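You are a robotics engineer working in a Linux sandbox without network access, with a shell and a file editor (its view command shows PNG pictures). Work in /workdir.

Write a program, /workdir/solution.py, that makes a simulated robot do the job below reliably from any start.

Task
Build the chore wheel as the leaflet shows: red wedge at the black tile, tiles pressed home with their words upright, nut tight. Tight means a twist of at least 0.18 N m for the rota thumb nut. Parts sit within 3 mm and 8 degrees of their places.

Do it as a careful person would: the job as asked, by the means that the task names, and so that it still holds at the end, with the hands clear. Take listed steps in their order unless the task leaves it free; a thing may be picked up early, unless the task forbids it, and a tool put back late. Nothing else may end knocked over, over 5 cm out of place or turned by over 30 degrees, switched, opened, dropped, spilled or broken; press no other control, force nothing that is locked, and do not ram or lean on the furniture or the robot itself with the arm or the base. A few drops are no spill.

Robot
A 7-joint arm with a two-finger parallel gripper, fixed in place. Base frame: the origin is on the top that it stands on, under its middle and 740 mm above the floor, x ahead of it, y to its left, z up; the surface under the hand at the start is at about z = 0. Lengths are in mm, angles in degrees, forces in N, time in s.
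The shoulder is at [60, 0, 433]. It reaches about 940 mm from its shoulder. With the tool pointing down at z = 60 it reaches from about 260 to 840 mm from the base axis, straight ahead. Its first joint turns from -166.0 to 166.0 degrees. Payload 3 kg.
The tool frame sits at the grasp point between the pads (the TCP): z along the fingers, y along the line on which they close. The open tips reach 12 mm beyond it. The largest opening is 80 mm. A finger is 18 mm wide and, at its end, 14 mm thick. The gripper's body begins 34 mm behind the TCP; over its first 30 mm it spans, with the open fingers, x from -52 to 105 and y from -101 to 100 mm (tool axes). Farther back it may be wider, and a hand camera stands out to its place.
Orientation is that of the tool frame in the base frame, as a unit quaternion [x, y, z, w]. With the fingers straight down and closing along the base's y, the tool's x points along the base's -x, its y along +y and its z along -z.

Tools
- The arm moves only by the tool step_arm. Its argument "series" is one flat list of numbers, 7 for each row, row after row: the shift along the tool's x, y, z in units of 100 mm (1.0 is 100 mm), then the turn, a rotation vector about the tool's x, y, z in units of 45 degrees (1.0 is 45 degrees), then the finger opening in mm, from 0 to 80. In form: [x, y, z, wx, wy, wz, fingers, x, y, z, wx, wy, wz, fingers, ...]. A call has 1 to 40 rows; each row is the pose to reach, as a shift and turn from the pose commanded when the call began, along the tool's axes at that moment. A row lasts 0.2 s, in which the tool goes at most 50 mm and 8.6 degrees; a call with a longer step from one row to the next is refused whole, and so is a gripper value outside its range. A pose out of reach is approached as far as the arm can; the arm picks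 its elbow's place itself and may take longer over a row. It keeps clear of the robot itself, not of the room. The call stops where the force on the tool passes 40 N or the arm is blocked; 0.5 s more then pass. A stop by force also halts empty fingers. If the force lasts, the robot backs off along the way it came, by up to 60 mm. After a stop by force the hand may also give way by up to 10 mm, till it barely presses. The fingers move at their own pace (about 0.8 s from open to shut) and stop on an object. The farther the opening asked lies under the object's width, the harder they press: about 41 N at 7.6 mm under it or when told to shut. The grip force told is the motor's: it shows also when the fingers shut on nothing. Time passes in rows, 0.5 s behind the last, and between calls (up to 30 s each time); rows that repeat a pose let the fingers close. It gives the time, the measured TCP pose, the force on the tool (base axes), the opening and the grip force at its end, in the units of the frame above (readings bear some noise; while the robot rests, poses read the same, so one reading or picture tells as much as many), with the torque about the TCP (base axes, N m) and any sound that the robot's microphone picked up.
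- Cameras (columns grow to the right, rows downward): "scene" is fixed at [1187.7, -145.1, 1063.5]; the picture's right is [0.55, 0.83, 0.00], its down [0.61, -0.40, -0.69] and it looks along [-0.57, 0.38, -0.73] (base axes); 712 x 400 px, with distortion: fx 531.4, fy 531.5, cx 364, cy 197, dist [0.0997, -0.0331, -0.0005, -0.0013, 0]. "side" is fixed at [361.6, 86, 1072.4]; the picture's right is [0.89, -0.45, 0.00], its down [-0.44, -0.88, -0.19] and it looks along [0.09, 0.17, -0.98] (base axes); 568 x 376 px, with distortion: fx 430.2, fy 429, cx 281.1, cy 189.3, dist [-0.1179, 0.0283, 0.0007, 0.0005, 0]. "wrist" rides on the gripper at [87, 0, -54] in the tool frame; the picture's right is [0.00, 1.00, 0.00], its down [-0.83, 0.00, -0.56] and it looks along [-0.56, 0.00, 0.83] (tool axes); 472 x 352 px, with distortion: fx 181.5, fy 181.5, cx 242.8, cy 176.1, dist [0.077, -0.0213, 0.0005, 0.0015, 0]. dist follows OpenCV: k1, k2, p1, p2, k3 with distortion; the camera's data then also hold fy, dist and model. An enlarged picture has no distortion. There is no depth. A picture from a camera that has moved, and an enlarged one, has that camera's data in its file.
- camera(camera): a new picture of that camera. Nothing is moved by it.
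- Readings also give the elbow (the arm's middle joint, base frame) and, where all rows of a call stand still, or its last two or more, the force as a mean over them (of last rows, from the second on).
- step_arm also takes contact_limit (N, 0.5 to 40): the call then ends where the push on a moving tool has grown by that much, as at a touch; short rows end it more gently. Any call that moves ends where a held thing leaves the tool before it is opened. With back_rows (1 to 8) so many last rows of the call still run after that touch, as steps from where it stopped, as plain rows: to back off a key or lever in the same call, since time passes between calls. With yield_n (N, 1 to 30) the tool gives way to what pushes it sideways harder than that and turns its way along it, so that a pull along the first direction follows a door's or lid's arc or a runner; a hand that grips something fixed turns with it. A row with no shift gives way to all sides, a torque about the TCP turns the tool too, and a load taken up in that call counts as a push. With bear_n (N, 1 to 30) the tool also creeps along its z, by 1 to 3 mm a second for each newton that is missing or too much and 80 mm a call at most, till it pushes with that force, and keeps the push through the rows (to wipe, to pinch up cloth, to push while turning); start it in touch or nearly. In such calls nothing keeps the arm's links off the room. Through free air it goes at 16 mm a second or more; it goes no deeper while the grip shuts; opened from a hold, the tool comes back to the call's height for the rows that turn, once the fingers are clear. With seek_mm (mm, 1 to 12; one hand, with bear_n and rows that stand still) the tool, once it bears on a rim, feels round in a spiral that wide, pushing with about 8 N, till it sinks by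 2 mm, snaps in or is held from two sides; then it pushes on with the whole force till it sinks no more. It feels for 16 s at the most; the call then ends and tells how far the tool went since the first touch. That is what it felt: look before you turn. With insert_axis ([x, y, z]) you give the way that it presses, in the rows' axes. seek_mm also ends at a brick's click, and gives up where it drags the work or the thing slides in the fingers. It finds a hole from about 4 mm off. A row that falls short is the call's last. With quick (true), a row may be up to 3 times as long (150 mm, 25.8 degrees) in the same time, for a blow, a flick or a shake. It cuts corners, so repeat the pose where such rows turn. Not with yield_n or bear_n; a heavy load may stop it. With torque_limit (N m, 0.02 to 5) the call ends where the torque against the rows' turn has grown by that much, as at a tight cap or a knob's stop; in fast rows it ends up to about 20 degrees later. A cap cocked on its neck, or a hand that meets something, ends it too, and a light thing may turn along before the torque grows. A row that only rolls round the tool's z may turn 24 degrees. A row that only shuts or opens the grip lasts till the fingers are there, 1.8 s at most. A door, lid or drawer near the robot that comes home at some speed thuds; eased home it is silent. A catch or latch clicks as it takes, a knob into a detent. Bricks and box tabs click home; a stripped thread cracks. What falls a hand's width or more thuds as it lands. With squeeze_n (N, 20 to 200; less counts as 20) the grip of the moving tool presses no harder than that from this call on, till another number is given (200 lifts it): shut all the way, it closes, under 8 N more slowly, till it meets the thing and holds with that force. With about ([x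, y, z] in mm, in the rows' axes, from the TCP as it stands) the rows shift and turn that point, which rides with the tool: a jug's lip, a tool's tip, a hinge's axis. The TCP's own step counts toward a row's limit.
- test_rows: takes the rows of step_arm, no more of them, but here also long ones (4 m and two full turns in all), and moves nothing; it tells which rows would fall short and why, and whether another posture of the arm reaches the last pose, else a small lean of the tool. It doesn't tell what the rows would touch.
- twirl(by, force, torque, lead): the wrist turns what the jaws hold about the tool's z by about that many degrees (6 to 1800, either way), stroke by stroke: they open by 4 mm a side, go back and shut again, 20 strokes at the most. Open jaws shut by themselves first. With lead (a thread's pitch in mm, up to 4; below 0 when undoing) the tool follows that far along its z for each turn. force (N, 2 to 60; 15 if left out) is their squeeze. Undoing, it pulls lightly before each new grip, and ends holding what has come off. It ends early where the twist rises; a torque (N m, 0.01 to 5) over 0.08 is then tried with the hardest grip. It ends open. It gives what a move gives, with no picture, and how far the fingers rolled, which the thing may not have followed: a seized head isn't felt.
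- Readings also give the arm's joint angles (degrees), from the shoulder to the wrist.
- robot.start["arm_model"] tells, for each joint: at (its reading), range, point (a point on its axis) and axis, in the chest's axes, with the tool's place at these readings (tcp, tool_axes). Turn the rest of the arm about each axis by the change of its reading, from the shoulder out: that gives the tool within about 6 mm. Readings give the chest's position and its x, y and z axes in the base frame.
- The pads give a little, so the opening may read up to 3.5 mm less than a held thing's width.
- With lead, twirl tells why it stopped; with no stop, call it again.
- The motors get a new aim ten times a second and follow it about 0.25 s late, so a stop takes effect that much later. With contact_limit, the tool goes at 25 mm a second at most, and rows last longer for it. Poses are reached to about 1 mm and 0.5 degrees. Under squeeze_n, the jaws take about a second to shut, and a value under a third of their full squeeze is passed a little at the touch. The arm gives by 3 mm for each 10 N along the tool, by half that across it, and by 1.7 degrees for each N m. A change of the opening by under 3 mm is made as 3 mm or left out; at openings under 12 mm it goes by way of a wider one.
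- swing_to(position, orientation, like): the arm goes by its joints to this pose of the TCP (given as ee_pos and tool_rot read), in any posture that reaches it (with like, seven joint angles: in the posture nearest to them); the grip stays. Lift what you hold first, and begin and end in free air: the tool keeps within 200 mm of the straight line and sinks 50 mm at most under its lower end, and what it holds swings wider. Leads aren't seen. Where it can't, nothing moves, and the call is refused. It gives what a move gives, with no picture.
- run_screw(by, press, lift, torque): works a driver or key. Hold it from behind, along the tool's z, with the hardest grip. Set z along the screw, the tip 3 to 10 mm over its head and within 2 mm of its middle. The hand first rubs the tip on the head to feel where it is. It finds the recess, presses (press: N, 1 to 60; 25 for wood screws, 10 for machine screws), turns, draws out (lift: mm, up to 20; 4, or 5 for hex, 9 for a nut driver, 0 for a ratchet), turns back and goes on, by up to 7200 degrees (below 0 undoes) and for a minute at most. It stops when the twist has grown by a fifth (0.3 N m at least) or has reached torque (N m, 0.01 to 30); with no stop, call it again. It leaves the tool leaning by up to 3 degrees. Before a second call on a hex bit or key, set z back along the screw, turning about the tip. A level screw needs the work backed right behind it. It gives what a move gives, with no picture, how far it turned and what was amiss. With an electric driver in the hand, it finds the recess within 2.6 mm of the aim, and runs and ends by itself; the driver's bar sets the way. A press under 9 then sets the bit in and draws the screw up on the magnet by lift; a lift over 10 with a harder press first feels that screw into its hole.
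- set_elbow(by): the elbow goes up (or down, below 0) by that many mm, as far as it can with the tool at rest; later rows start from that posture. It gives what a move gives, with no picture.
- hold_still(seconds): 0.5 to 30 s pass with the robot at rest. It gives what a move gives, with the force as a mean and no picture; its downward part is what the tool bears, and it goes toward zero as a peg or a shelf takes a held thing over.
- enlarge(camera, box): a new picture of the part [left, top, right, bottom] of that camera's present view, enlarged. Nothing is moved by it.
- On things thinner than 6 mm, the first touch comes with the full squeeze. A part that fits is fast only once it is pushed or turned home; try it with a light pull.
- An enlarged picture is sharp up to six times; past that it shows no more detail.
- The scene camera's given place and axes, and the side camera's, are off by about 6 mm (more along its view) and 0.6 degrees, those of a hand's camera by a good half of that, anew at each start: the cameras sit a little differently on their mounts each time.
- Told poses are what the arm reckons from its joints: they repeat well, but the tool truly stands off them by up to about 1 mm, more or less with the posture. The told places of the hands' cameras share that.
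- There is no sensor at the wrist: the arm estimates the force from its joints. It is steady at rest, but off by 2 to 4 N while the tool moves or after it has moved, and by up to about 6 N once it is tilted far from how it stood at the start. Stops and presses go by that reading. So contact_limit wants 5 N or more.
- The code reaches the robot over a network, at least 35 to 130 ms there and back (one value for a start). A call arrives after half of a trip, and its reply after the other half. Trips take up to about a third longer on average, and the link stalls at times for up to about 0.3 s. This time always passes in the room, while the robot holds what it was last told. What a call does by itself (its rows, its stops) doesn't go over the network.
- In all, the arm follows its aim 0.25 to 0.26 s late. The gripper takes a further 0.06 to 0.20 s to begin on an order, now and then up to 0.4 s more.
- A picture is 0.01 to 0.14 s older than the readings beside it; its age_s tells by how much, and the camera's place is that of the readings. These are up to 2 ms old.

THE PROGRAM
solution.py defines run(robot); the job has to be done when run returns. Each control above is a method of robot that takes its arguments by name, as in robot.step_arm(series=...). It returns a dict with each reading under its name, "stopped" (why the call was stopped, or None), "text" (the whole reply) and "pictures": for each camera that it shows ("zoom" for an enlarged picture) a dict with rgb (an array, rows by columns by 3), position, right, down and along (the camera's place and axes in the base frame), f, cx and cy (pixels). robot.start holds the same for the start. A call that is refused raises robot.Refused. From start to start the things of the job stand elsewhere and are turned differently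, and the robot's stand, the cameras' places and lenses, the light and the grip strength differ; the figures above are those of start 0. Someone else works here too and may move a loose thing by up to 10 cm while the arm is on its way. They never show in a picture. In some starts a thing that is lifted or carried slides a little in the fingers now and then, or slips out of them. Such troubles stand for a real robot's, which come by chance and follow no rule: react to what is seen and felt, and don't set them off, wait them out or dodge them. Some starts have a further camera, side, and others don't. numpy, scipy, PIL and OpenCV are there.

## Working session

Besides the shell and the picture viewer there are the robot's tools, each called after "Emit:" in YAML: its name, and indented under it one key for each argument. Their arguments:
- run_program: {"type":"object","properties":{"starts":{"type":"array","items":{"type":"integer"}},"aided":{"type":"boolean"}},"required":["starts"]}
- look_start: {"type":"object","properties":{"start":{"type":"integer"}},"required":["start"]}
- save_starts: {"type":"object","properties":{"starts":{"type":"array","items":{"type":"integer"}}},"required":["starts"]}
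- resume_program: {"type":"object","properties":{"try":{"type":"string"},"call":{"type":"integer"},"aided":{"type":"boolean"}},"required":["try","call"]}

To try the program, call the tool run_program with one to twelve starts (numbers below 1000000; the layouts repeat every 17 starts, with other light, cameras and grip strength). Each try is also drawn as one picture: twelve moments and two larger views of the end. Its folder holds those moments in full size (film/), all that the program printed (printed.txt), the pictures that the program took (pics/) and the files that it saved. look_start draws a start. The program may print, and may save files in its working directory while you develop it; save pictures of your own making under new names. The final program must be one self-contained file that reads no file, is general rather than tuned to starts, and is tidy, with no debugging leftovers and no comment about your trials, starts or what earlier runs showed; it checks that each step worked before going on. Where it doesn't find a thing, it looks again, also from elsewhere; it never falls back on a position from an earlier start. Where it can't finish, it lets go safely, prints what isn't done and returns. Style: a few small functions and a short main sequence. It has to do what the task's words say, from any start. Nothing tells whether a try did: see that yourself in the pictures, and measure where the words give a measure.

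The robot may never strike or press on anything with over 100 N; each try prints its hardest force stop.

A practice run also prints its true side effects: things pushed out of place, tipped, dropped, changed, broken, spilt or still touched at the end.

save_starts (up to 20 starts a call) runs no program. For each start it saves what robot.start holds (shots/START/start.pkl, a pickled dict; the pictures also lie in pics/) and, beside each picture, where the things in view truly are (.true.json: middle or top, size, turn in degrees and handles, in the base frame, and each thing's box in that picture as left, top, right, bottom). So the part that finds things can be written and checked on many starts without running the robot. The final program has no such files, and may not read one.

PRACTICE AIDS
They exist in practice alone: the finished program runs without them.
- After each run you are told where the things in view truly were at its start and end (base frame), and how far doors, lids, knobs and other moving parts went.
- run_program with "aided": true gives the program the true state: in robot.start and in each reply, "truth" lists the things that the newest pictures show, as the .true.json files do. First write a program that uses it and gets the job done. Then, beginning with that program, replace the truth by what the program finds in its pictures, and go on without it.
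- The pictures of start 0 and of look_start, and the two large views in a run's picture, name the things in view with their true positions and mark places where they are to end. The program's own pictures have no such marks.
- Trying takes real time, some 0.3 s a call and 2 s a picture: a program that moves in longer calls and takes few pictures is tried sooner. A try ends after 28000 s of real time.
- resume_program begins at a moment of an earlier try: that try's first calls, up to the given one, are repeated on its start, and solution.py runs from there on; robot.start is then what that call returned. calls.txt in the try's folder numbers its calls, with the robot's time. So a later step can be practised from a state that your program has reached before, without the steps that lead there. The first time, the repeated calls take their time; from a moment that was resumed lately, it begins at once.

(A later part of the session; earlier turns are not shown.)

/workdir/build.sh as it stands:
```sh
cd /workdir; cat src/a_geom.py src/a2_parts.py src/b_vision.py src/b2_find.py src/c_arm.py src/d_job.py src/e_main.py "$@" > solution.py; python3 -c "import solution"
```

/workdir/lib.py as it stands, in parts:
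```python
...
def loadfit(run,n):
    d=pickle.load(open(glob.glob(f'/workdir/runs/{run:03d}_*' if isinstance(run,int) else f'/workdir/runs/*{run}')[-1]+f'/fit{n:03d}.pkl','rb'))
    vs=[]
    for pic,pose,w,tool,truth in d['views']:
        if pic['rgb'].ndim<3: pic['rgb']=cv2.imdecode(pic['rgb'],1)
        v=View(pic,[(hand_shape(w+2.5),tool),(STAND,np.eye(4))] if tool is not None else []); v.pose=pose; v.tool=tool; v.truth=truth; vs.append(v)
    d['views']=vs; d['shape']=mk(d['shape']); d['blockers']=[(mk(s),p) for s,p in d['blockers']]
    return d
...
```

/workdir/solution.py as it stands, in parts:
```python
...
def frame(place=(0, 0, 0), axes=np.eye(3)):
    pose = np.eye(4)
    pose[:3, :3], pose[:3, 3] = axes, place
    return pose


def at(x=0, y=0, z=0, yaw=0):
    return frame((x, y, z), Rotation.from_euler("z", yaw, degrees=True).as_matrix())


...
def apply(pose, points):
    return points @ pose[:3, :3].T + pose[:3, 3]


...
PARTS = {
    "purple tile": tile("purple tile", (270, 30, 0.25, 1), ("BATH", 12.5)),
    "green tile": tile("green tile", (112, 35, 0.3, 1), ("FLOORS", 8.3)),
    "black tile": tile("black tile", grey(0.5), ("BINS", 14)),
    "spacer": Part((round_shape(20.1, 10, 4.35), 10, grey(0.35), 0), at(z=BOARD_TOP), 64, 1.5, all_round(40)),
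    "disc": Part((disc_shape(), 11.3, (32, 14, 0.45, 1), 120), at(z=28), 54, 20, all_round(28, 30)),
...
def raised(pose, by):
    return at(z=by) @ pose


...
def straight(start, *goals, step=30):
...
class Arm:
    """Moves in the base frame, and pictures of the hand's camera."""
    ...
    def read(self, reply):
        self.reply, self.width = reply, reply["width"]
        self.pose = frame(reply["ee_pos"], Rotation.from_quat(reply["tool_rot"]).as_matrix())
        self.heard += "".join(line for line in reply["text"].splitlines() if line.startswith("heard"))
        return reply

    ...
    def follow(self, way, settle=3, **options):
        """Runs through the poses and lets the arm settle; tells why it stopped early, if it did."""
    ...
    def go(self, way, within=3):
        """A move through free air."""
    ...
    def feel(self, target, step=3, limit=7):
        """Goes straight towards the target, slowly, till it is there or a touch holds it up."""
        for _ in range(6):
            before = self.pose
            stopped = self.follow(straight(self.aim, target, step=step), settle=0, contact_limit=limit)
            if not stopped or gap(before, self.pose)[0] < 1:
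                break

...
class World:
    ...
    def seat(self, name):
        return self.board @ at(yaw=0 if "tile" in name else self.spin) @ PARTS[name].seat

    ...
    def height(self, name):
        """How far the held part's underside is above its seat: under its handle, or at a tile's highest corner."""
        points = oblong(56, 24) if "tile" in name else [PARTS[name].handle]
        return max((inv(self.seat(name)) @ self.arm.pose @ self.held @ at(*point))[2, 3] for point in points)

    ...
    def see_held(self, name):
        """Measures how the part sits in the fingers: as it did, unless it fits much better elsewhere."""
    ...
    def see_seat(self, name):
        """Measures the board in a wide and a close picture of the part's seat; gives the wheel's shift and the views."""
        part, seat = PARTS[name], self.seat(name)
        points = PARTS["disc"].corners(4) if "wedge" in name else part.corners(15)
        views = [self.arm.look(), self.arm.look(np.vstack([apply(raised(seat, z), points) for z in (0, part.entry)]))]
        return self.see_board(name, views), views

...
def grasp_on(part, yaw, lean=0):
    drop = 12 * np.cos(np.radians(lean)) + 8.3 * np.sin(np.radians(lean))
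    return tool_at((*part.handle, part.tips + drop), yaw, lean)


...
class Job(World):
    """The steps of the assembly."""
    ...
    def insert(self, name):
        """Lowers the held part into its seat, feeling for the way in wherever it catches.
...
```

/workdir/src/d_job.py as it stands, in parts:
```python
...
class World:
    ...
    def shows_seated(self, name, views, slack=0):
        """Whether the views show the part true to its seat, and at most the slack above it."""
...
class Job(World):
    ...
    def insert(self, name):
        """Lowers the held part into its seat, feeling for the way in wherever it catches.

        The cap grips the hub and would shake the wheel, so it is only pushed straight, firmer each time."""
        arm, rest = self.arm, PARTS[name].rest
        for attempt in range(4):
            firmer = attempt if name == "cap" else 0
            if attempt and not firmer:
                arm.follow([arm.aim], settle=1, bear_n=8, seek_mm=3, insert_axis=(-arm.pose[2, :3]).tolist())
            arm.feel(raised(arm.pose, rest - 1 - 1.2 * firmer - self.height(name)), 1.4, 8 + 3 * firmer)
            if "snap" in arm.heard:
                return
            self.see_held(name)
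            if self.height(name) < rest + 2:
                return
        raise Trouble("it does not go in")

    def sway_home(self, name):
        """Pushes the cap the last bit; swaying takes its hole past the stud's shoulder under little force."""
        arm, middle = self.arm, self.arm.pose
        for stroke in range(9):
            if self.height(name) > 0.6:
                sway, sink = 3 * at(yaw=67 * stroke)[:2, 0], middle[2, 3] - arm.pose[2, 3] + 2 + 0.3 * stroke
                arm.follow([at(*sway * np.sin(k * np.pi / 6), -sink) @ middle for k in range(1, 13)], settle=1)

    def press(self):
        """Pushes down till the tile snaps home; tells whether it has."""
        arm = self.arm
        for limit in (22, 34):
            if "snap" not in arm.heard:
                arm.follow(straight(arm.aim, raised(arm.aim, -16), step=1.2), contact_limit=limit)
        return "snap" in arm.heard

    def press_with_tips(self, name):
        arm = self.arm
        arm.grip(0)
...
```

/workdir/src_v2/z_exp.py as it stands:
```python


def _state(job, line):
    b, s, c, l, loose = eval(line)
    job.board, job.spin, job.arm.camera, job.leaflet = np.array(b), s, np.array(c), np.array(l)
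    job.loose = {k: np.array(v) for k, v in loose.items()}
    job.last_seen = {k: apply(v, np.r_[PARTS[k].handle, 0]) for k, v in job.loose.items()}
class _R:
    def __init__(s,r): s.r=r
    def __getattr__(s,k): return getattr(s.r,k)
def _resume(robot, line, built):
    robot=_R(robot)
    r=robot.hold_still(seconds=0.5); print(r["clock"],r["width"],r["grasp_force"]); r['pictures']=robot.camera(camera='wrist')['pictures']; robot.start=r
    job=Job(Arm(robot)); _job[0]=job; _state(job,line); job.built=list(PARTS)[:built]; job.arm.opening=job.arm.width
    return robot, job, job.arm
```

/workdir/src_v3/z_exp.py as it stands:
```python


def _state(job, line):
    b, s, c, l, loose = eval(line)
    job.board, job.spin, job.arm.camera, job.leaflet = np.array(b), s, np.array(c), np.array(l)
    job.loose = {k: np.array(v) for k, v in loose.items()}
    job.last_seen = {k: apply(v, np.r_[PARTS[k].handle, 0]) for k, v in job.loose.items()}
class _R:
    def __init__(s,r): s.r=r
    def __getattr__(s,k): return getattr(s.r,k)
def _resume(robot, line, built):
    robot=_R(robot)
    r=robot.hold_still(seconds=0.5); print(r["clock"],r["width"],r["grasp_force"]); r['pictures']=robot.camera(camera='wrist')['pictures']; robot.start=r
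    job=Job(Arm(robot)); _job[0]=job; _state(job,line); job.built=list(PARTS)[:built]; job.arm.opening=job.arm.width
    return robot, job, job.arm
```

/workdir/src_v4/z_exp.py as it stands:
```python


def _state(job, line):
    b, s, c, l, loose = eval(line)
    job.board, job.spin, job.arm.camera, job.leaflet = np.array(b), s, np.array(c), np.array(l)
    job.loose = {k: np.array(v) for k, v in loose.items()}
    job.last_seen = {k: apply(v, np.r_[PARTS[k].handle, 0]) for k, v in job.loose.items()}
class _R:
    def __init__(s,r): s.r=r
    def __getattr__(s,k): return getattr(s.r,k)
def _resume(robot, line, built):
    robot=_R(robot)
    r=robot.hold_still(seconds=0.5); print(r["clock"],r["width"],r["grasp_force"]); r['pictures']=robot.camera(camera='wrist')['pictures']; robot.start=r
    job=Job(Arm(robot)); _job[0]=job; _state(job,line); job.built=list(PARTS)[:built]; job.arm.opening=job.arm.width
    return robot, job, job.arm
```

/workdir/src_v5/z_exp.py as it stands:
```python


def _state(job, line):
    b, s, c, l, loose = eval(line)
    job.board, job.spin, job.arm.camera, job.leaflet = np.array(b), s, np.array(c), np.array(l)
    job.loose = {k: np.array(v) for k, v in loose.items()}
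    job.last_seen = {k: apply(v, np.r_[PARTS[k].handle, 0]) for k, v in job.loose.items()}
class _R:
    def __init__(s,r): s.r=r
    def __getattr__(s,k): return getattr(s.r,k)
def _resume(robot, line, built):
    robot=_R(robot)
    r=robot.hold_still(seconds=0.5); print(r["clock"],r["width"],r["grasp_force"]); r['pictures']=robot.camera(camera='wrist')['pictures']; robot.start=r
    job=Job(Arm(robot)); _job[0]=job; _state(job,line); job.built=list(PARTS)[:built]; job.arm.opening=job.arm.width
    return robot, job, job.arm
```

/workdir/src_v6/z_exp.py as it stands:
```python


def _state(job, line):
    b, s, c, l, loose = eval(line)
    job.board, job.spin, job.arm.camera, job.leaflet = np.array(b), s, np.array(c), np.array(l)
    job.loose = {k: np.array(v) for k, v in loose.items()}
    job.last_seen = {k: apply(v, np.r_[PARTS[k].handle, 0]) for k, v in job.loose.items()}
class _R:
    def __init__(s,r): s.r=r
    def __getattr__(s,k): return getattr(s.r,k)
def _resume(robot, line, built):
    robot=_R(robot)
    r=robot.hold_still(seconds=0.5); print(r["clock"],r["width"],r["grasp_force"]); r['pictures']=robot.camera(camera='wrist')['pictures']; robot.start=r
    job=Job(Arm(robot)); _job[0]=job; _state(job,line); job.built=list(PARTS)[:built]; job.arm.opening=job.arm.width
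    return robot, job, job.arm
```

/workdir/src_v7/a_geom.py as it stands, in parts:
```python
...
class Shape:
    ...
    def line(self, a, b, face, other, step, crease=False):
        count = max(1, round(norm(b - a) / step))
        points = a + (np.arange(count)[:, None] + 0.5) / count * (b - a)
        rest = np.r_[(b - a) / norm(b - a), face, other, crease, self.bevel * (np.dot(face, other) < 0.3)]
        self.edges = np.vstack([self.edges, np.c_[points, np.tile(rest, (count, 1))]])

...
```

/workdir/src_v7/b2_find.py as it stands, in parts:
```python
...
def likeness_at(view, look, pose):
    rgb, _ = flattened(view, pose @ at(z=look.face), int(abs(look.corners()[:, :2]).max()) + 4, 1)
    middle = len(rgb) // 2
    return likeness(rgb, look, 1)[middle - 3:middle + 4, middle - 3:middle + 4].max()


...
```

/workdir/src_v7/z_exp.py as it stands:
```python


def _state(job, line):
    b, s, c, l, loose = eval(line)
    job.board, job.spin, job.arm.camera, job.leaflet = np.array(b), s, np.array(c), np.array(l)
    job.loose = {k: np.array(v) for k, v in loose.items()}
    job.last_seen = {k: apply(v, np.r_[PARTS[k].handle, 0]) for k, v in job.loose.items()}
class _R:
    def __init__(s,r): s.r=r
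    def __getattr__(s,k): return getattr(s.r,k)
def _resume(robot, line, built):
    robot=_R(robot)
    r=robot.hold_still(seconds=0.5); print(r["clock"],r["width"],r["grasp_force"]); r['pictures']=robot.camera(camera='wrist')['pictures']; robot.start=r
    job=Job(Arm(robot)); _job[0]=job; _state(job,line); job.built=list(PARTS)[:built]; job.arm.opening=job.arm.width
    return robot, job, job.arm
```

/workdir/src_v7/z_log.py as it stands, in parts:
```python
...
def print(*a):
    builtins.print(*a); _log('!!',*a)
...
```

```bash
cd /workdir && LINE=$(grep -n . runs/061_start109/state.txt | sed -n 8p | sed 's/^[0-9]*:STATE //') && grep -c . runs/061_start109/state.txt && grep -E "SEATED" runs/061_start109/log.txt | head -9 | cut -c1-50 | tr '\n' ';' && cat > src/z_e3.py <<E

import builtins, json
P=builtins.print
np.set_printoptions(precision=2,suppress=True,linewidth=200)
LINE="$LINE"
E
cat >> src/z_e3.py <<'E'
def begin(robot):
    r=robot.hold_still(seconds=0.5); r['pictures']=robot.camera(camera='wrist')['pictures']
    robot=_R(robot); robot.start=r
    job=Job(Arm(robot)); _state(job,LINE); job.built=list(PARTS)[:8]; job.loose={}; arm=job.arm; arm.opening=0
    for n in job.built: job.last_seen[n]=apply(job.seat(n),np.r_[PARTS[n].handle,0])
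    job.held=inv(grasp_on(PARTS['cap'],120)); job.see_held('cap')
    return robot,job,arm
def note(job,tag,**more):
    v=job.arm.robot.camera(camera='wrist'); r=job.arm.reply
    T={t['name'][:6]:[t['centre'],t.get('yaw'),t.get('tilt')] for t in v['truth'] if any(k in t['name'] for k in('wedge','cap','rota disc'))}
    P(json.dumps(dict(tag=tag,h=round(float(job.height('cap')),2),F=r['force'],w=r['width'],T=T,**more)),file=open('cyc.txt','a'))
def run(robot):
    robot,job,arm=begin(robot); rng=np.random.default_rng(1); name='cap'
    for cycle in range(150):
        try:
            arm.feel(raised(arm.pose,26-job.height(name)),2.5,30); arm.aim=arm.aim
            job.see_held(name); play,_=job.see_seat(name)
            goal=play@job.seat(name)@at(*rng.normal(0,0.25,2),24,-90+rng.uniform(-12,12))@inv(job.held)
            arm.go(straight(arm.aim,goal,step=2),within=0.45); note(job,'hover',c=cycle)
            job.insert(name); note(job,'insert',c=cycle)
            middle=arm.pose
            for stroke in range(9):
                if job.height(name)>0.6:
                    sway, sink = 3 * at(yaw=67 * stroke)[:2, 0], middle[2, 3] - arm.pose[2, 3] + 2 + 0.3 * stroke
                    arm.follow([at(*sway * np.sin(k * np.pi / 6), -sink) @ middle for k in range(1, 13)], settle=1)
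                    note(job,'sway',c=cycle)
        except Trouble as t:
            P(cycle,t)
            if arm.width<5: return
E
sh build.sh src/z_exp.py src/z_e3.py; python3 -c "import ast;ast.parse(open('/workdir/solution.py').read())"
```

```text
12
SEATED purple tile spin 0 t 111.8;SEATED green tile spin 0 t 152.6;SEATED black tile spin 0 t 190.6;SEATED spacer spin 0 t 232.1;SEATED disc spin 0 t 279.4;SEATED blue wedge spin 0.6 t 319.4;SEATED yellow wedge spin 0.8 t 416.5;SEATED red wedge spin 0.6 t 448.8;SEATED cap spin 1.6 t 522.5;
```

Emit:
resume_program:
  try: "061_start109"
  call: 320
  aided: true

```text
start 109: the program ran to its end; ended at 1266 s after 615 calls; force stops 1, the hardest at 417 N; side effects: none; picture: runs/064_start109/film.png
truly, at the start (base frame, mm): rota board middle [392.0, 300.0, 41.0], turned 1.0 degrees; nylon spacer middle [188.0, 241.0, 9.0], turned -180.0 degrees; rota disc middle [120.0, 368.0, 23.0], turned 0.0 degrees; hub cap middle [52.0, 240.0, 17.0], turned -180.0 degrees; red room wedge middle [626.0, 239.0, 17.0], turned 0.0 degrees; yellow room wedge middle [626.0, 401.0, 17.0], turned 0.0 degrees; blue room wedge middle [626.0, 320.0, 17.0], turned 0.0 degrees; rota thumb nut middle [120.0, 241.0, 12.0], turned -180.0 degrees; black bins tile middle [736.0, 234.0, 13.0], turned 90.0 degrees; green floors tile middle [736.0, 406.0, 13.0], turned 90.0 degrees; purple bath tile middle [736.0, 320.0, 13.0], turned 90.0 degrees; grey disc tray middle [120.0, 323.0, 6.0], turned 0.0 degrees; chore wheel leaflet middle [421.0, 580.0, 133.0], turned -2.0 degrees; green t-shirt middle [21.0, 588.0, 46.0], its own corners (two of the hem, then the upper outer ends) [[64.0, 687.0, 2.0], [46.0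, 655.0, 2.0], [-18.0, 686.0, 31.0], [-4.0, 685.0, 4.0]], the middle of its top edge [0.0, 530.0, 79.0], 12% lying open
truly, at the end (base frame, mm): rota board middle [374.0, 289.0, 41.0], turned 1.0 degrees; rota disc middle [375.0, 269.0, 47.0], turned 88.0 degrees; hub cap middle [375.0, 269.0, 69.0], turned 111.0 degrees; red room wedge middle [220.0, 265.0, 25.0], turned 70.0 degrees; yellow room wedge middle [396.0, 303.0, 46.0], turned -31.0 degrees; blue room wedge middle [394.0, 234.0, 46.0], turned -152.0 degrees; rota thumb nut middle [112.0, 239.0, 12.0], turned -180.0 degrees; black bins tile middle [372.0, 366.0, 27.0], turned 1.0 degrees; green floors tile middle [470.0, 201.0, 27.0], turned 1.0 degrees; purple bath tile middle [282.0, 197.0, 27.0], turned 1.0 degrees; grey disc tray middle [110.0, 321.0, 6.0], turned 0.0 degrees; chore wheel leaflet middle [421.0, 580.0, 133.0], turned -2.0 degrees; grey piece tray middle [666.0, 320.0, 6.0], turned 0.0 degrees; blue network plug middle [718.0, 496.0, 7.0], turned -157.0 degrees
30 it does not go in
31 it does not go in
32 it does not go in
33 it does not go in
37 it slipped out of the fingers
38 it is not in the fingers
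```

```bash
cd /workdir && cat > cyc.py <<'E'
import json,sys,numpy as np
R=[json.loads(l) for l in open(f'runs/{sys.argv[1]}/cyc.txt')]
full=len(sys.argv)>2
prev=None; line={}
for r in R:
    T=r['T']; ev=''
    if prev and r['tag']!='hover':
        Q=prev['T']
        if 'hub ca' in T and 'hub ca' in Q:
            d=(T['hub ca'][1]-Q['hub ca'][1]+180)%360-180
            if abs(d)>2: ev+=f'!cap{d:.0f}'
        if 'rota d' in T and 'rota d' in Q:
            d=(T['rota d'][1]-Q['rota d'][1]+180)%360-180
            if abs(d)>3: ev+=f'!disc{d:.0f}'
    for k in ('red ro','yellow','blue r'):
        if prev and k in prev['T'] and (k not in T or abs(T[k][0][2]-prev['T'][k][0][2])>1): ev+='!'+k[:3]
    z=T.get('hub ca',[[0,0,0]])[0][2]-58; t=T.get('hub ca',[0,0,0])[2]
    s=(f"{r['tag'][0]}{r['h']:.1f}({z:.0f})" if r['tag']!='hover' else f"tilt{t} disc{T['rota d'][0][2]-47:.0f}/{T['rota d'][1]:.0f}")+ev
    line.setdefault(r['c'],[]).append(s); prev=r
for c,l in line.items():
    if full or '!' in ''.join(l): print(c,' '.join(l))
print(len(line),'cycles',sum(r['tag']=='sway' for r in R),'strokes')
E
python3 cyc.py 064_start109 full; grep -n "417\|force" runs/064_start109/calls.txt | head -3
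```

```text
0 tilt0 disc0/2 i2.5(3) s1.5(1) s0.2(0)
1 tilt0 disc0/1 i2.5(3) s1.2(2) s-0.5(0)
2 tilt0 disc0/3 i1.7(2) s0.6(0)
3 tilt0 disc0/2 i1.6(2) s1.5(2) s0.1(0)
4 tilt0 disc0/3 i0.9(1) s0.6(1) s0.4(0)
5 tilt0 disc0/3 i2.5(2) s1.3(1) s0.1(0)
6 tilt0 disc0/3 i3.4(4) s2.8(3) s1.3(2) s0.0(0)
7 tilt0 disc0/3 i2.1(3) s0.7(1) s-0.1(0)
8 tilt0 disc0/3 i3.4(4) s3.0(4) s2.4(3) s1.8(2) s0.4(1)
9 tilt0 disc0/4 i1.1(2) s0.4(1)
10 tilt0 disc0/4 i3.0(3) s2.2(3) s1.2(1) s-0.0(0)
11 tilt0 disc0/4 i2.8(3) s1.5(2) s0.4(1)
12 tilt0 disc0/4 i1.9(2) s1.3(1) s0.5(0)
13 tilt0 disc0/4 i2.9(3) s1.8(2) s0.8(1) s-0.1(0)
14 tilt0 disc0/4 i2.7(3) s1.9(2) s0.5(1)
15 tilt0 disc0/4 i2.3(3) s0.9(1) s0.0(0)
16 tilt0 disc0/4 i2.6(3) s1.3(2) s0.1(0)
17 tilt0 disc0/4 i2.4(3) s1.2(2) s-0.0(0)
18 tilt0 disc0/4 i1.6(2) s1.5(2) s1.5(2) s1.5(2) s1.5(2) s1.5(2) s1.5(2) s1.5(2) s1.5(2) s1.4(2)
19 tilt0 disc0/4 i2.9(3) s1.4(2) s-0.0(0)
20 tilt0 disc0/4 i2.7(3) s1.8(2) s-0.0(1)
21 tilt0 disc0/4 i2.4(3) s1.2(2) s-0.2(0)
22 tilt0 disc0/4 i2.2(3) s1.0(2) s-0.1(0)
23 tilt0 disc0/4 i2.5(3) s1.2(1) s0.1(0)
24 tilt0 disc0/4 i2.8(3) s1.4(2) s0.0(0)
25 tilt0 disc0/4 i3.0(3) s1.8(2) s0.5(1)
26 tilt0 disc0/4 i2.8(3) s1.8(2) s0.2(0)
27 tilt0 disc0/4 i2.1(3) s1.6(2) s0.8(1) s-0.1(0)
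28 tilt0 disc0/4 i2.1(3) s0.8(1) s-0.0(0)
29 tilt0 disc0/4 i2.3(2) s1.6(2) s0.1(0)
30 tilt2 disc0/87!red
31 tilt1 disc0/87
32 tilt1 disc0/88
33 tilt1 disc0/88
34 tilt0 disc0/88 i3.1(4) s2.3(3) s1.2(2) s-0.3(0)
35 tilt0 disc0/88 i2.2(3) s1.0(2) s-0.7(1)
36 tilt0 disc0/88 i2.0(3) s0.9(2) s0.6(1) s0.5(1)
37 cycles 79 strokes
417:417 631.7 s enlarge
```

```bash
cd /workdir && ls runs/064_start109 | head; awk '{print $4}' runs/064_start109/calls.txt | sort | uniq -c; tail -3 runs/064_start109/cyc.txt | cut -c1-420; grep '"c": 30' runs/064_start109/cyc.txt | cut -c1-420;  grep '"c": 29' runs/064_start109/cyc.txt | cut -c1-420; tail -12 runs/064_start109/calls.txt | tr '\n' ';'; grep -h "hardest" runs/0[3-6]*/log.txt | sed -E 's/.*hardest at ([0-9]+) N.*/\1/' | sort -n | uniq | tr '\n' ' '
```

```text
calls.txt
cyc.txt
film
film.png
pics
printed.txt
solution.py
    151 camera
    284 enlarge
      1 hold_still
    465 step_arm
      2 swing_to
     32 test_rows
{"tag": "sway", "h": 0.94, "F": [-2.4, -0.7, 3.8], "w": 40.9, "T": {"rota d": [[374.0, 270.0, 47.0], 88.0, 0], "hub ca": [[374.0, 270.0, 60.0], 99.0, 4], "red ro": [[220.0, 265.0, 25.0], 71.0, 18], "yellow": [[396.0, 304.0, 46.0], -32.0, 0], "blue r": [[393.0, 235.0, 46.0], -152.0, 0]}, "c": 36}
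{"tag": "sway", "h": 0.63, "F": [-3.6, -0.8, 4.6], "w": 40.9, "T": {"rota d": [[375.0, 269.0, 47.0], 88.0, 0], "hub ca": [[374.0, 269.0, 59.0], 99.0, 4], "red ro": [[220.0, 265.0, 25.0], 71.0, 18], "yellow": [[396.0, 303.0, 46.0], -31.0, 0], "blue r": [[394.0, 234.0, 46.0], -152.0, 0]}, "c": 36}
{"tag": "sway", "h": 0.53, "F": [-1.0, -0.9, 6.0], "w": 40.9, "T": {"rota d": [[375.0, 270.0, 47.0], 88.0, 0], "hub ca": [[375.0, 269.0, 59.0], 99.0, 3], "red ro": [[220.0, 265.0, 25.0], 71.0, 18], "yellow": [[396.0, 303.0, 46.0], -32.0, 0], "blue r": [[393.0, 234.0, 46.0], -152.0, 0]}, "c": 36}
{"tag": "hover", "h": 23.82, "F": [-7.2, 1.7, -1.3], "w": 40.9, "T": {"rota d": [[370.0, 271.0, 47.0], 87.0, 0], "hub ca": [[381.0, 272.0, 82.0], 110.0, 2], "red ro": [[220.0, 266.0, 25.0], 72.0, 20], "yellow": [[392.0, 304.0, 46.0], -33.0, 0], "blue r": [[388.0, 235.0, 46.0], -154.0, 0]}, "c": 30}
{"tag": "hover", "h": 24.47, "F": [-1.0, -0.2, -1.2], "w": 42.2, "T": {"rota d": [[383.0, 271.0, 47.0], 4.0, 0], "hub ca": [[383.0, 271.0, 83.0], 99.0, 0], "red ro": [[380.0, 311.0, 46.0], 4.0, 0], "yellow": [[420.0, 253.0, 46.0], -116.0, 0], "blue r": [[350.0, 249.0, 46.0], 124.0, 0]}, "c": 29}
{"tag": "insert", "h": 2.31, "F": [-1.8, -0.4, 4.2], "w": 42.2, "T": {"rota d": [[383.0, 271.0, 47.0], 4.0, 0], "hub ca": [[383.0, 271.0, 60.0], 99.0, 0], "red ro": [[380.0, 311.0, 46.0], 4.0, 0], "yellow": [[420.0, 253.0, 46.0], -116.0, 0], "blue r": [[350.0, 249.0, 46.0], 124.0, 0]}, "c": 29}
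{"tag": "sway", "h": 1.61, "F": [-4.1, -0.5, 3.9], "w": 42.2, "T": {"rota d": [[383.0, 271.0, 47.0], 4.0, 0], "hub ca": [[382.0, 271.0, 60.0], 99.0, 0], "red ro": [[380.0, 311.0, 46.0], 4.0, 0], "yellow": [[420.0, 253.0, 46.0], -116.0, 0], "blue r": [[350.0, 249.0, 46.0], 124.0, 0]}, "c": 29}
{"tag": "sway", "h": 0.11, "F": [-2.7, -2.0, 3.1], "w": 42.2, "T": {"rota d": [[383.0, 270.0, 47.0], 4.0, 0], "hub ca": [[383.0, 270.0, 58.0], 99.0, 0], "red ro": [[380.0, 310.0, 46.0], 4.0, 0], "yellow": [[419.0, 253.0, 46.0], -116.0, 0], "blue r": [[350.0, 248.0, 46.0], 124.0, 0]}, "c": 29}
924 1253.7 s step_arm;925 1253.8 s camera;926 1257.0 s step_arm;927 1257.1 s camera;928 1260.3 s step_arm;929 1260.4 s camera;930 1263.5 s step_arm;931 1263.6 s enlarge;932 1263.7 s enlarge;933 1263.8 s enlarge;934 1265.6 s step_arm;935 1266.4 s step_arm;40 42 45 
```

```bash
cd /workdir && for f in runs/0[1-6]*/log.txt; do grep -H "passed its limit" $f | sed -E 's/^runs\/([^/]*)\/log.txt: +(\S+) (\[[^]]*\]).*limit at ([0-9]+) N.*/\1 \2 \3 \4 N/' | cut -c1-130; done
```

```text
034_start52 insert<fit_in [  0.64  -0.88  -0.04   0.26   0.08 -60.05] 40 N
046_start70 feel [379.2 256.5  74. ] 40 N
048_start89 go<pick [376.8 306.7  91.7] 45 N
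runs/048_start89/log.txt:!! spacer - stopped in row 4: the force on the tool passed its limit at 45 N (the readings are from after
061_start111 feel<insert [-0.47 -0.22 -1.11  0.16 -4.04  0.2 ] 42 N
```

```bash
cd /workdir && python3 - <<'E'
s=open('src/z_e3.py').read()
s=s[:s.index('def run(robot):')]
open('src/z_e3.py','w').write(s)
open('src/z_e4.py','w').write('''
def run(robot):
    robot,job,arm=begin(robot); name='cap'; n=0
    z_home=73.7
    for phase,(dz,count) in enumerate(((5,120),(-2,240))):
        for k in range(count):
            try:
                middle=frame(np.r_[arm.pose[:2,3],z_home+dz],arm.aim[:3,:3]); sway=3*at(yaw=67*k)[:2,0]
                st=arm.follow([at(*sway*np.sin(j*np.pi/6))@middle for j in range(1,13)],settle=1)
                if st: P(phase,k,st[:90])
                if k%4==3 or st: note(job,'sway',c=phase*1000+k//40)
            except Trouble as t:
                P(phase,k,t); return
''')
E
sh build.sh src/z_exp.py src/z_e3.py src/z_e4.py; python3 -c "import ast;ast.parse(open('/workdir/solution.py').read())"
```

```text
(no output)
```

Emit:
resume_program:
  try: "061_start109"
  call: 320
  aided: true

```text
start 109: the program ran to its end; ended at 1678 s after 453 calls; force stops 0; side effects: rota hub cap is still touched; picture: runs/065_start109/film.png
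truly, at the start (base frame, mm): rota board middle [392.0, 300.0, 41.0], turned 1.0 degrees; nylon spacer middle [188.0, 241.0, 9.0], turned -180.0 degrees; rota disc middle [120.0, 368.0, 23.0], turned 0.0 degrees; hub cap middle [52.0, 240.0, 17.0], turned -180.0 degrees; red room wedge middle [626.0, 239.0, 17.0], turned 0.0 degrees; yellow room wedge middle [626.0, 401.0, 17.0], turned 0.0 degrees; blue room wedge middle [626.0, 320.0, 17.0], turned 0.0 degrees; rota thumb nut middle [120.0, 241.0, 12.0], turned -180.0 degrees; black bins tile middle [736.0, 234.0, 13.0], turned 90.0 degrees; green floors tile middle [736.0, 406.0, 13.0], turned 90.0 degrees; purple bath tile middle [736.0, 320.0, 13.0], turned 90.0 degrees; grey disc tray middle [120.0, 323.0, 6.0], turned 0.0 degrees; chore wheel leaflet middle [421.0, 580.0, 133.0], turned -2.0 degrees; green t-shirt middle [21.0, 588.0, 46.0], its own corners (two of the hem, then the upper outer ends) [[64.0, 687.0, 2.0], [46.0, 655.0, 2.0], [-18.0, 686.0, 31.0], [-4.0, 685.0, 4.0]], the middle of its top edge [0.0, 530.0, 79.0], 12% lying open
truly, at the end (base frame, mm): rota board middle [450.0, 333.0, 41.0], turned 1.0 degrees; rota disc middle [451.0, 313.0, 47.0], turned 2.0 degrees; hub cap middle [451.0, 313.0, 60.0], turned 85.0 degrees; red room wedge middle [449.0, 353.0, 46.0], turned 2.0 degrees; yellow room wedge middle [504.0, 297.0, 52.0], turned -105.0 degrees; blue room wedge middle [382.0, 279.0, 51.0], turned 129.0 degrees; rota thumb nut middle [120.0, 241.0, 12.0], turned -180.0 degrees; black bins tile middle [448.0, 410.0, 27.0], turned 1.0 degrees; green floors tile middle [546.0, 245.0, 27.0], turned 1.0 degrees; purple bath tile middle [358.0, 240.0, 27.0], turned 2.0 degrees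; grey piece tray middle [702.0, 327.0, 6.0], turned 1.0 degrees; chore wheel leaflet middle [421.0, 580.0, 133.0], turned -2.0 degrees; blue network plug middle [718.0, 496.0, 7.0], turned -157.0 degrees; grey disc tray middle [120.0, 323.0, 6.0], turned 0.0 degrees; blue network plug middle [758.0, 496.0, 7.0], turned 29.0 degrees; yellow network plug middle [782.0, 496.0, 7.0], turned -96.0 degrees
```

```bash
cd /workdir && python3 cyc.py 065_start109 full; cat runs/065_start109/printed.txt | head
```

```text
0 s4.6(5) s4.6(5) s4.5(4) s4.5(5) s5.3(5) s4.9(5) s4.8(5) s4.6(4) s5.2(5) s5.0(5)
1 s4.7(5) s4.8(5) s4.7(5) s4.8(5) s4.6(5) s5.0(5) s5.4(5) s4.8(5) s4.6(5) s4.9(5)
2 s4.6(4) s5.3(5) s4.6(5) s4.8(5) s4.8(5) s4.8(5) s5.4(5) s4.9(5) s4.9(5) s5.0(5)
1000 s-1.7(2)!cap-6!disc4!yel!blu s-2.2(2) s-2.3(2) s-1.8(2) s-2.2(2)!blu s-1.7(2) s-1.9(2) s-1.9(2) s-2.0(2) s-1.8(2)
1001 s-2.1(2) s-2.0(2) s-2.0(2) s-1.6(3) s-2.1(2) s-1.8(2) s-2.1(2) s-2.1(2) s-2.3(2) s-2.1(2)
1002 s-2.0(2) s-1.9(2) s-1.6(3) s-2.2(2) s-1.8(2) s-1.7(2) s-2.1(2) s-2.0(2) s-2.1(2) s-1.8(2)
1003 s-2.1(2) s-2.2(2) s-1.8(3) s-1.7(2) s-2.0(2) s-2.2(2) s-1.8(2) s-1.9(2) s-1.9(2) s-2.5(2)
1004 s-2.0(2) s-1.9(2) s-2.1(2) s-2.0(2) s-1.9(2) s-1.6(2) s-2.0(2) s-1.4(3) s-1.8(2) s-1.9(2)
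1005 s-1.9(2) s-2.1(2) s-1.6(3) s-1.6(3) s-1.6(2) s-1.8(2) s-1.8(2) s-1.6(2) s-1.8(2) s-1.7(2)
9 cycles 90 strokes
```

```bash
cd /workdir && cat > src/z_e4.py <<'E'

def run(robot):
    robot,job,arm=begin(robot); name='cap'; n=0
    z_home=73.7
    for phase,(dz,count) in enumerate(((0.7,40),(-0.3,40),(-1.2,40),(-2.2,40))):
        for k in range(count):
            try:
                middle=frame(np.r_[arm.pose[:2,3],z_home+dz],arm.aim[:3,:3]); sway=3*at(yaw=67*k)[:2,0]
                st=arm.follow([at(*sway*np.sin(j*np.pi/6))@middle for j in range(1,13)],settle=1)
                if st: P(phase,k,st[:90])
                if k%4==3 or st or arm.pose[2,3]<z_home-0.7:
                    note(job,'sway',c=phase)
                    if arm.pose[2,3]<z_home-0.9: return P('sank at',phase,k)
            except Trouble as t:
                P(phase,k,t); return
E
sh build.sh src/z_exp.py src/z_e3.py src/z_e4.py; python3 -c "import ast;ast.parse(open('/workdir/solution.py').read())"
```

```text
(no output)
```

Emit:
resume_program:
  try: "061_start109"
  call: 320
  aided: true

```text
start 109: the program ran to its end; ended at 683 s after 68 calls; force stops 0; side effects: rota hub cap is still touched; picture: runs/066_start109/film.png
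truly, at the start (base frame, mm): rota board middle [392.0, 300.0, 41.0], turned 1.0 degrees; nylon spacer middle [188.0, 241.0, 9.0], turned -180.0 degrees; rota disc middle [120.0, 368.0, 23.0], turned 0.0 degrees; hub cap middle [52.0, 240.0, 17.0], turned -180.0 degrees; red room wedge middle [626.0, 239.0, 17.0], turned 0.0 degrees; yellow room wedge middle [626.0, 401.0, 17.0], turned 0.0 degrees; blue room wedge middle [626.0, 320.0, 17.0], turned 0.0 degrees; rota thumb nut middle [120.0, 241.0, 12.0], turned -180.0 degrees; black bins tile middle [736.0, 234.0, 13.0], turned 90.0 degrees; green floors tile middle [736.0, 406.0, 13.0], turned 90.0 degrees; purple bath tile middle [736.0, 320.0, 13.0], turned 90.0 degrees; grey disc tray middle [120.0, 323.0, 6.0], turned 0.0 degrees; chore wheel leaflet middle [421.0, 580.0, 133.0], turned -2.0 degrees; green t-shirt middle [21.0, 588.0, 46.0], its own corners (two of the hem, then the upper outer ends) [[64.0, 687.0, 2.0], [46.0, 655.0, 2.0], [-18.0, 686.0, 31.0], [-4.0, 685.0, 4.0]], the middle of its top edge [0.0, 530.0, 79.0], 12% lying open
truly, at the end (base frame, mm): rota board middle [398.0, 294.0, 41.0], turned 2.0 degrees; rota disc middle [399.0, 274.0, 47.0], turned 2.0 degrees; hub cap middle [399.0, 274.0, 60.0], turned 92.0 degrees; red room wedge middle [399.0, 314.0, 46.0], turned 2.0 degrees; yellow room wedge middle [435.0, 255.0, 46.0], turned -117.0 degrees; blue room wedge middle [365.0, 253.0, 46.0], turned 122.0 degrees; rota thumb nut middle [120.0, 241.0, 12.0], turned -180.0 degrees; black bins tile middle [395.0, 370.0, 27.0], turned 2.0 degrees; green floors tile middle [495.0, 207.0, 27.0], turned 2.0 degrees; purple bath tile middle [307.0, 200.0, 27.0], turned 2.0 degrees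; grey piece tray middle [666.0, 320.0, 6.0], turned 0.0 degrees; grey disc tray middle [120.0, 323.0, 6.0], turned 0.0 degrees; chore wheel leaflet middle [421.0, 580.0, 133.0], turned -2.0 degrees; blue network plug middle [718.0, 496.0, 7.0], turned -157.0 degrees; blue network plug middle [758.0, 496.0, 7.0], turned 29.0 degrees; yellow network plug middle [782.0, 496.0, 7.0], turned -96.0 degrees
sank at 1 11
```

```bash
cd /workdir && python3 cyc.py 066_start109 full; tail -3 runs/066_start109/cyc.txt | cut -c1-330
```

```text
0 s0.6(1) s0.6(0) s0.4(0) s0.5(0) s0.4(0) s0.4(0) s0.4(0) s0.4(0) s0.3(0) s0.4(0)
1 s0.3(0) s-0.3(2)!cap-3 s-0.6(2)
2 cycles 13 strokes
{"tag": "sway", "h": 0.33, "F": [-4.0, -0.1, 4.3], "w": 42.2, "T": {"rota d": [[395.0, 275.0, 47.0], 2.0, 0], "hub ca": [[396.0, 275.0, 58.0], 95.0, 0], "red ro": [[394.0, 315.0, 46.0], 3.0, 0], "yellow": [[431.0, 257.0, 46.0], -118.0, 0], "blue r": [[361.0, 253.0, 46.0], 122.0, 0]}, "c": 1}
{"tag": "sway", "h": -0.27, "F": [-0.5, 0.7, -1.1], "w": 42.6, "T": {"rota d": [[398.0, 275.0, 47.0], 2.0, 0], "hub ca": [[398.0, 274.0, 60.0], 92.0, 4], "red ro": [[397.0, 315.0, 46.0], 2.0, 0], "yellow": [[434.0, 256.0, 46.0], -117.0, 0], "blue r": [[363.0, 254.0, 46.0], 122.0, 0]}, "c": 1}
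{"tag": "sway", "h": -0.57, "F": [-2.6, -0.9, 0.4], "w": 42.6, "T": {"rota d": [[399.0, 274.0, 47.0], 2.0, 0], "hub ca": [[399.0, 274.0, 60.0], 92.0, 3], "red ro": [[399.0, 314.0, 46.0], 2.0, 0], "yellow": [[435.0, 255.0, 46.0], -117.0, 0], "blue r": [[365.0, 253.0, 46.0], 122.0, 0]}, "c": 1}
```

```bash
cd /workdir && python3 - <<'E'
import sys; sys.path.insert(0,'/workdir'); from sub import sub
s=open('src/d_job.py').read()
a=s.index('    def sway_home'); b=s.index('    def press(self)')
sub('d_job.py',s[a:b],'''    def sway_home(self, name):
        """Sways the cap's hole past the stud's shoulder under little force, and leaves the last bit to the nut.

        Swayed while it bears on the hub, the cap could jolt the wedges out."""
        arm, middle, start = self.arm, self.arm.pose, self.height(name)
        for stroke in range(24):
            if self.height(name) > 0.9:
                sway, level = 3 * at(yaw=213 * stroke)[:2, 0], max(self.height(name) - 2.5, 0.5 - 0.1 * stroke)
                arm.follow([at(*sway * np.sin(k * np.pi / 6), level - start) @ middle for k in range(1, 7)], settle=0)

''')
open('src/z_e4.py','w').write('''
def run(robot):
    robot,job,arm=begin(robot); rng=np.random.default_rng(2); name='cap'
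    for cycle in range(50):
        try:
            arm.feel(raised(arm.pose,26-job.height(name)),2.5,30)
            job.see_held(name); play,_=job.see_seat(name)
            goal=play@job.seat(name)@at(*rng.normal(0,0.25,2),24,-90+rng.uniform(-12,12))@inv(job.held)
            arm.go(straight(arm.aim,goal,step=2),within=0.45); note(job,'hover',c=cycle)
            job.insert(name); hs=[job.height(name)]
            f=arm.follow
            def g(*a,**k):
                r=f(*a,**k); hs.append(job.height(name)); return r
            arm.follow=g
            try: job.sway_home(name)
            finally: del arm.follow
            note(job,'sway',c=cycle); P(cycle,*['%.1f'%h for h in hs],'F',arm.reply['force'][2],file=open('hs.txt','a'))
        except Trouble as t:
            P(cycle,t)
            if arm.width<5: return
''')
E
sh build.sh src/z_exp.py src/z_e3.py src/z_e4.py; python3 -c "import ast;ast.parse(open('/workdir/solution.py').read())"
```

```text
(no output)
```

Emit:
resume_program:
  try: "061_start109"
  call: 320
  aided: true

```text
start 109: the program ran to its end; ended at 1468 s after 733 calls; force stops 0; side effects: rota hub cap is still touched; picture: runs/067_start109/film.png
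truly, at the start (base frame, mm): rota board middle [392.0, 300.0, 41.0], turned 1.0 degrees; nylon spacer middle [188.0, 241.0, 9.0], turned -180.0 degrees; rota disc middle [120.0, 368.0, 23.0], turned 0.0 degrees; hub cap middle [52.0, 240.0, 17.0], turned -180.0 degrees; red room wedge middle [626.0, 239.0, 17.0], turned 0.0 degrees; yellow room wedge middle [626.0, 401.0, 17.0], turned 0.0 degrees; blue room wedge middle [626.0, 320.0, 17.0], turned 0.0 degrees; rota thumb nut middle [120.0, 241.0, 12.0], turned -180.0 degrees; black bins tile middle [736.0, 234.0, 13.0], turned 90.0 degrees; green floors tile middle [736.0, 406.0, 13.0], turned 90.0 degrees; purple bath tile middle [736.0, 320.0, 13.0], turned 90.0 degrees; grey disc tray middle [120.0, 323.0, 6.0], turned 0.0 degrees; chore wheel leaflet middle [421.0, 580.0, 133.0], turned -2.0 degrees; green t-shirt middle [21.0, 588.0, 46.0], its own corners (two of the hem, then the upper outer ends) [[64.0, 687.0, 2.0], [46.0, 655.0, 2.0], [-18.0, 686.0, 31.0], [-4.0, 685.0, 4.0]], the middle of its top edge [0.0, 530.0, 79.0], 12% lying open
truly, at the end (base frame, mm): rota board middle [385.0, 290.0, 41.0], turned 0.0 degrees; rota disc middle [385.0, 270.0, 47.0], turned 0.0 degrees; hub cap middle [385.0, 269.0, 59.0], turned 113.0 degrees; red room wedge middle [385.0, 310.0, 46.0], turned 0.0 degrees; yellow room wedge middle [420.0, 250.0, 46.0], turned -120.0 degrees; blue room wedge middle [350.0, 250.0, 46.0], turned 120.0 degrees; rota thumb nut middle [120.0, 241.0, 12.0], turned -180.0 degrees; black bins tile middle [384.0, 367.0, 27.0], turned 0.0 degrees; green floors tile middle [479.0, 200.0, 27.0], turned 0.0 degrees; purple bath tile middle [291.0, 200.0, 27.0], turned 0.0 degrees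; grey disc tray middle [120.0, 323.0, 6.0], turned 0.0 degrees; grey piece tray middle [666.0, 320.0, 6.0], turned 0.0 degrees; chore wheel leaflet middle [421.0, 580.0, 133.0], turned -2.0 degrees; blue network plug middle [718.0, 496.0, 7.0], turned -157.0 degrees; blue network plug middle [758.0, 496.0, 7.0], turned 29.0 degrees
```

```bash
cd /workdir && python3 cyc.py 067_start109; python3 - <<'E'
import json
R=[json.loads(l) for l in open('runs/067_start109/cyc.txt')]
z={r['c']:r['T']['hub ca'][0][2]-58 for r in R if r['tag']=='sway'}
out=[]
for l in open('runs/067_start109/hs.txt'):
    p=l.split(); hs=p[1:-2]; out.append(f"{len(hs)-1}:{'/'.join(hs[-2:])}({z[int(p[0])]:.0f})")
print(' '.join(out))
E
head -5 runs/067_start109/hs.txt
```

```text
50 cycles 50 strokes
3:1.5/0.7(1) 7:0.9/0.8(1) 3:1.2/0.4(1) 3:1.1/0.4(1) 3:1.0/0.5(1) 5:1.0/0.8(1) 3:1.2/0.8(1) 2:1.4/0.8(1) 3:1.2/0.3(1) 5:1.0/0.8(1) 3:1.6/0.5(1) 6:0.9/0.7(1) 3:1.4/0.7(1) 3:1.3/0.6(1) 3:1.3/0.3(1) 3:1.1/0.1(0) 4:1.0/0.7(1) 3:1.3/0.4(1) 3:1.2/0.5(0) 10:0.9/0.8(0) 3:1.0/0.2(1) 3:1.7/0.9(1) 6:1.4/0.7(1) 3:1.6/0.8(1) 5:1.1/0.7(1) 3:1.5/0.9(1) 5:0.9/0.8(1) 11:0.9/0.6(1) 2:1.0/0.7(1) 3:1.4/0.6(1) 4:1.5/0.7(1) 4:1.2/0.8(0) 3:1.4/0.8(1) 6:0.9/0.5(1) 3:1.0/0.5(1) 3:1.2/0.7(1) 6:0.9/0.6(1) 2:1.5/0.9(1) 3:1.5/0.7(0) 3:0.9/0.8(1) 3:1.3/0.7(0) 3:1.2/0.4(1) 3:1.5/0.7(1) 3:1.4/0.6(1) 3:1.3/0.7(1) 5:1.0/0.5(1) 3:1.2/0.9(1) 6:1.1/0.8(1) 3:1.2/0.9(1) 4:0.9/0.8(1)
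0 2.6 1.6 1.5 0.7 F 0.0
1 2.7 1.6 1.4 1.0 0.9 1.0 0.9 0.8 F 1.9
2 1.5 1.3 1.2 0.4 F -0.9
3 2.5 1.3 1.1 0.4 F -0.2
4 2.8 1.5 1.0 0.5 F 1.1
```

```bash
cd /workdir && python3 - <<'E'
import sys; sys.path.insert(0,'/workdir'); from sub import sub
sub('d_job.py','''            arm.feel(raised(arm.pose, rest - 1 - 1.2 * firmer - self.height(name)), 1.4, 8 + 3 * firmer)
            if "snap" in arm.heard:
                return
            self.see_held(name)
            if self.height(name) < rest + 2:
                return
''','''            if "snap" not in arm.heard:
                arm.feel(raised(arm.pose, rest - 1 - 1.2 * firmer - self.height(name)), 1.4, 8 + 3 * firmer)
                self.see_held(name)
            if "snap" in arm.heard or self.height(name) < rest + 2:
                return
''')
E
sh build.sh; cat lib.py | head -30; cat > /tmp/c1.py <<'E'
import sys; sys.path.insert(0,'/workdir')
from lib import *
import glob,re
from multiprocessing import Pool
def one(d):
    out=[]
    for l in open(f'/workdir/runs/{d}/log.txt'):
        m=re.match(r'\s+\[(\d+)\] shows_seated',l)
        if not m: continue
        f=loadfit(d,int(m.group(1)))
        if len(f['shape'].edges)!=len(PARTS['red wedge'].shape.edges): continue
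        like=[max(likeness_at(v,PARTS[c+' wedge'],f['result'][0]) for v in f['views']) for c in('blue','yellow','red')]
        out.append((d,int(m.group(1)),round(float(f['result'][1]),2),[round(float(x),2) for x in like]))
    return out
ds=[p.split('/')[-1] for p in sorted(glob.glob('/workdir/runs/058_*')+glob.glob('/workdir/runs/060_*')+glob.glob('/workdir/runs/061_*'))]
with Pool(4) as p: R=sum(p.map(one,ds),[])
print(len(R)); R.sort(key=lambda r:max(r[3]))
for r in R[:14]: print(r)
print(sorted(r[2] for r in R if max(r[3])>0.9)[:10])
E
python3 /tmp/c1.py
```

```text
import numpy as np, pickle, glob, time, cv2
from PIL import Image
np.set_printoptions(precision=2,suppress=True,linewidth=200)
for f in ['a_geom','a2_parts','b_vision']+[g[4:-3] for g in sorted(glob.glob('src/b2_*.py'))]+['c_arm']: exec(compile(open(f'/workdir/src/{f}.py').read(),f,'exec'))
def mk(s):
    o=Shape(); o.solids,o.edges=s
    if o.edges.shape[1]<14: o.edges=np.c_[o.edges,0*o.edges[:,0]]
    return o
def loadfit(run,n):
    d=pickle.load(open(glob.glob(f'/workdir/runs/{run:03d}_*' if isinstance(run,int) else f'/workdir/runs/*{run}')[-1]+f'/fit{n:03d}.pkl','rb'))
    vs=[]
    for pic,pose,w,tool,truth in d['views']:
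        if pic['rgb'].ndim<3: pic['rgb']=cv2.imdecode(pic['rgb'],1)
        v=View(pic,[(hand_shape(w+2.5),tool),(STAND,np.eye(4))] if tool is not None else []); v.pose=pose; v.tool=tool; v.truth=truth; vs.append(v)
    d['views']=vs; d['shape']=mk(d['shape']); d['blockers']=[(mk(s),p) for s,p in d['blockers']]
    return d
def draw(v,shape,pose,blockers=(),size=(708,528),gain=1):
    im=cv2.resize(v.rgb,size,interpolation=cv2.INTER_CUBIC); k=np.array(size)/v.rgb.shape[1::-1]
    if gain!=1: im=(255*(im/255.)**(1/gain)).astype(np.uint8)
    pts,ac=v.outline(shape,pose,blockers)
    if len(pts):
        px=v.pixels(pts,pose); m,o=v.edges_across(px,ac,6); q=(m*np.exp(-.5*(o/1.5)**2)).max(1)
        for u,qq in zip(px,q): cv2.circle(im,tuple(np.round((u+.5)*k-.5).astype(int).tolist()),1,(0,255,0) if qq>.4 else (255,0,255),-1)
    return im
def sheet(ims,out='/tmp/m.jpg',cols=2):
    ims=list(ims)
    while len(ims)%cols: ims.append(0*ims[0])
    Image.fromarray(np.vstack([np.hstack(ims[i:i+cols]) for i in range(0,len(ims),cols)])).save(out,quality=88)

from scipy.optimize import minimize
366
('061_start109', 177, 0.49, [0.44, 0.14, 0.12])
('058_start100', 87, 0.93, [0.45, 0.11, 0.03])
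('061_start109', 174, 0.88, [0.6, 0.08, 0.1])
('061_start109', 161, 0.5, [0.04, 0.62, 0.13])
('061_start109', 155, 0.56, [0.11, 0.64, 0.01])
('061_start109', 158, 0.55, [0.11, 0.64, 0.01])
('061_start111', 140, 0.91, [0.02, 0.85, 0.92])
('058_start100', 100, 0.85, [0.04, 1.0, 0.0])
('058_start100', 113, 0.86, [0.05, 0.13, 1.0])
('058_start100', 116, 0.86, [1.0, 0.1, 0.15])
('058_start100', 117, 0.9, [0.05, 1.0, 0.08])
('058_start100', 118, 0.85, [0.05, 0.13, 1.0])
('058_start100', 136, 0.9, [1.0, 0.14, 0.12])
('058_start100', 137, 0.83, [0.02, 1.0, 0.03])
[0.65, 0.65, 0.66, 0.66, 0.66, 0.67, 0.67, 0.67, 0.68, 0.68]
```

```bash
cd /workdir && python3 - <<'E'
import glob,re,collections
D=collections.defaultdict(list)
for f in glob.glob('runs/048*/log.txt')+glob.glob('runs/058*/log.txt')+glob.glob('runs/06[01]*/log.txt'):
    L=open(f).read().split('\n')
    for a,b in zip(L,L[1:]):
        m=re.match(r'\s+\[\d+\] shows_seated.* ([\d.]+)$',a); n=re.match(r'(NOT )?SEATED (.*) spin',b)
        if m and n: D[(n.group(1) or '')+n.group(2).split()[-1]].append(float(m.group(1)))
for k,v in sorted(D.items()): print(k,len(v),sorted(v)[:8] if 'NOT' not in k else sorted(v)[-8:])
E
```

```text
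NOT spacer 5 [0.1, 0.11, 0.14, 0.16, 0.16]
NOT tile 7 [0.64, 0.65, 0.68, 0.69, 0.78, 0.81, 0.82]
NOT wedge 3 [0.41, 0.49, 0.5]
cap 35 [0.67, 0.72, 0.74, 0.74, 0.75, 0.75, 0.76, 0.76]
disc 34 [0.69, 0.73, 0.73, 0.74, 0.74, 0.75, 0.75, 0.75]
nut 64 [0.65, 0.65, 0.65, 0.65, 0.65, 0.67, 0.67, 0.68]
spacer 34 [0.94, 0.94, 0.95, 0.95, 0.95, 0.96, 0.96, 0.96]
tile 105 [0.76, 0.81, 0.82, 0.85, 0.86, 0.86, 0.86, 0.87]
wedge 116 [0.69, 0.71, 0.72, 0.73, 0.74, 0.74, 0.74, 0.74]
```

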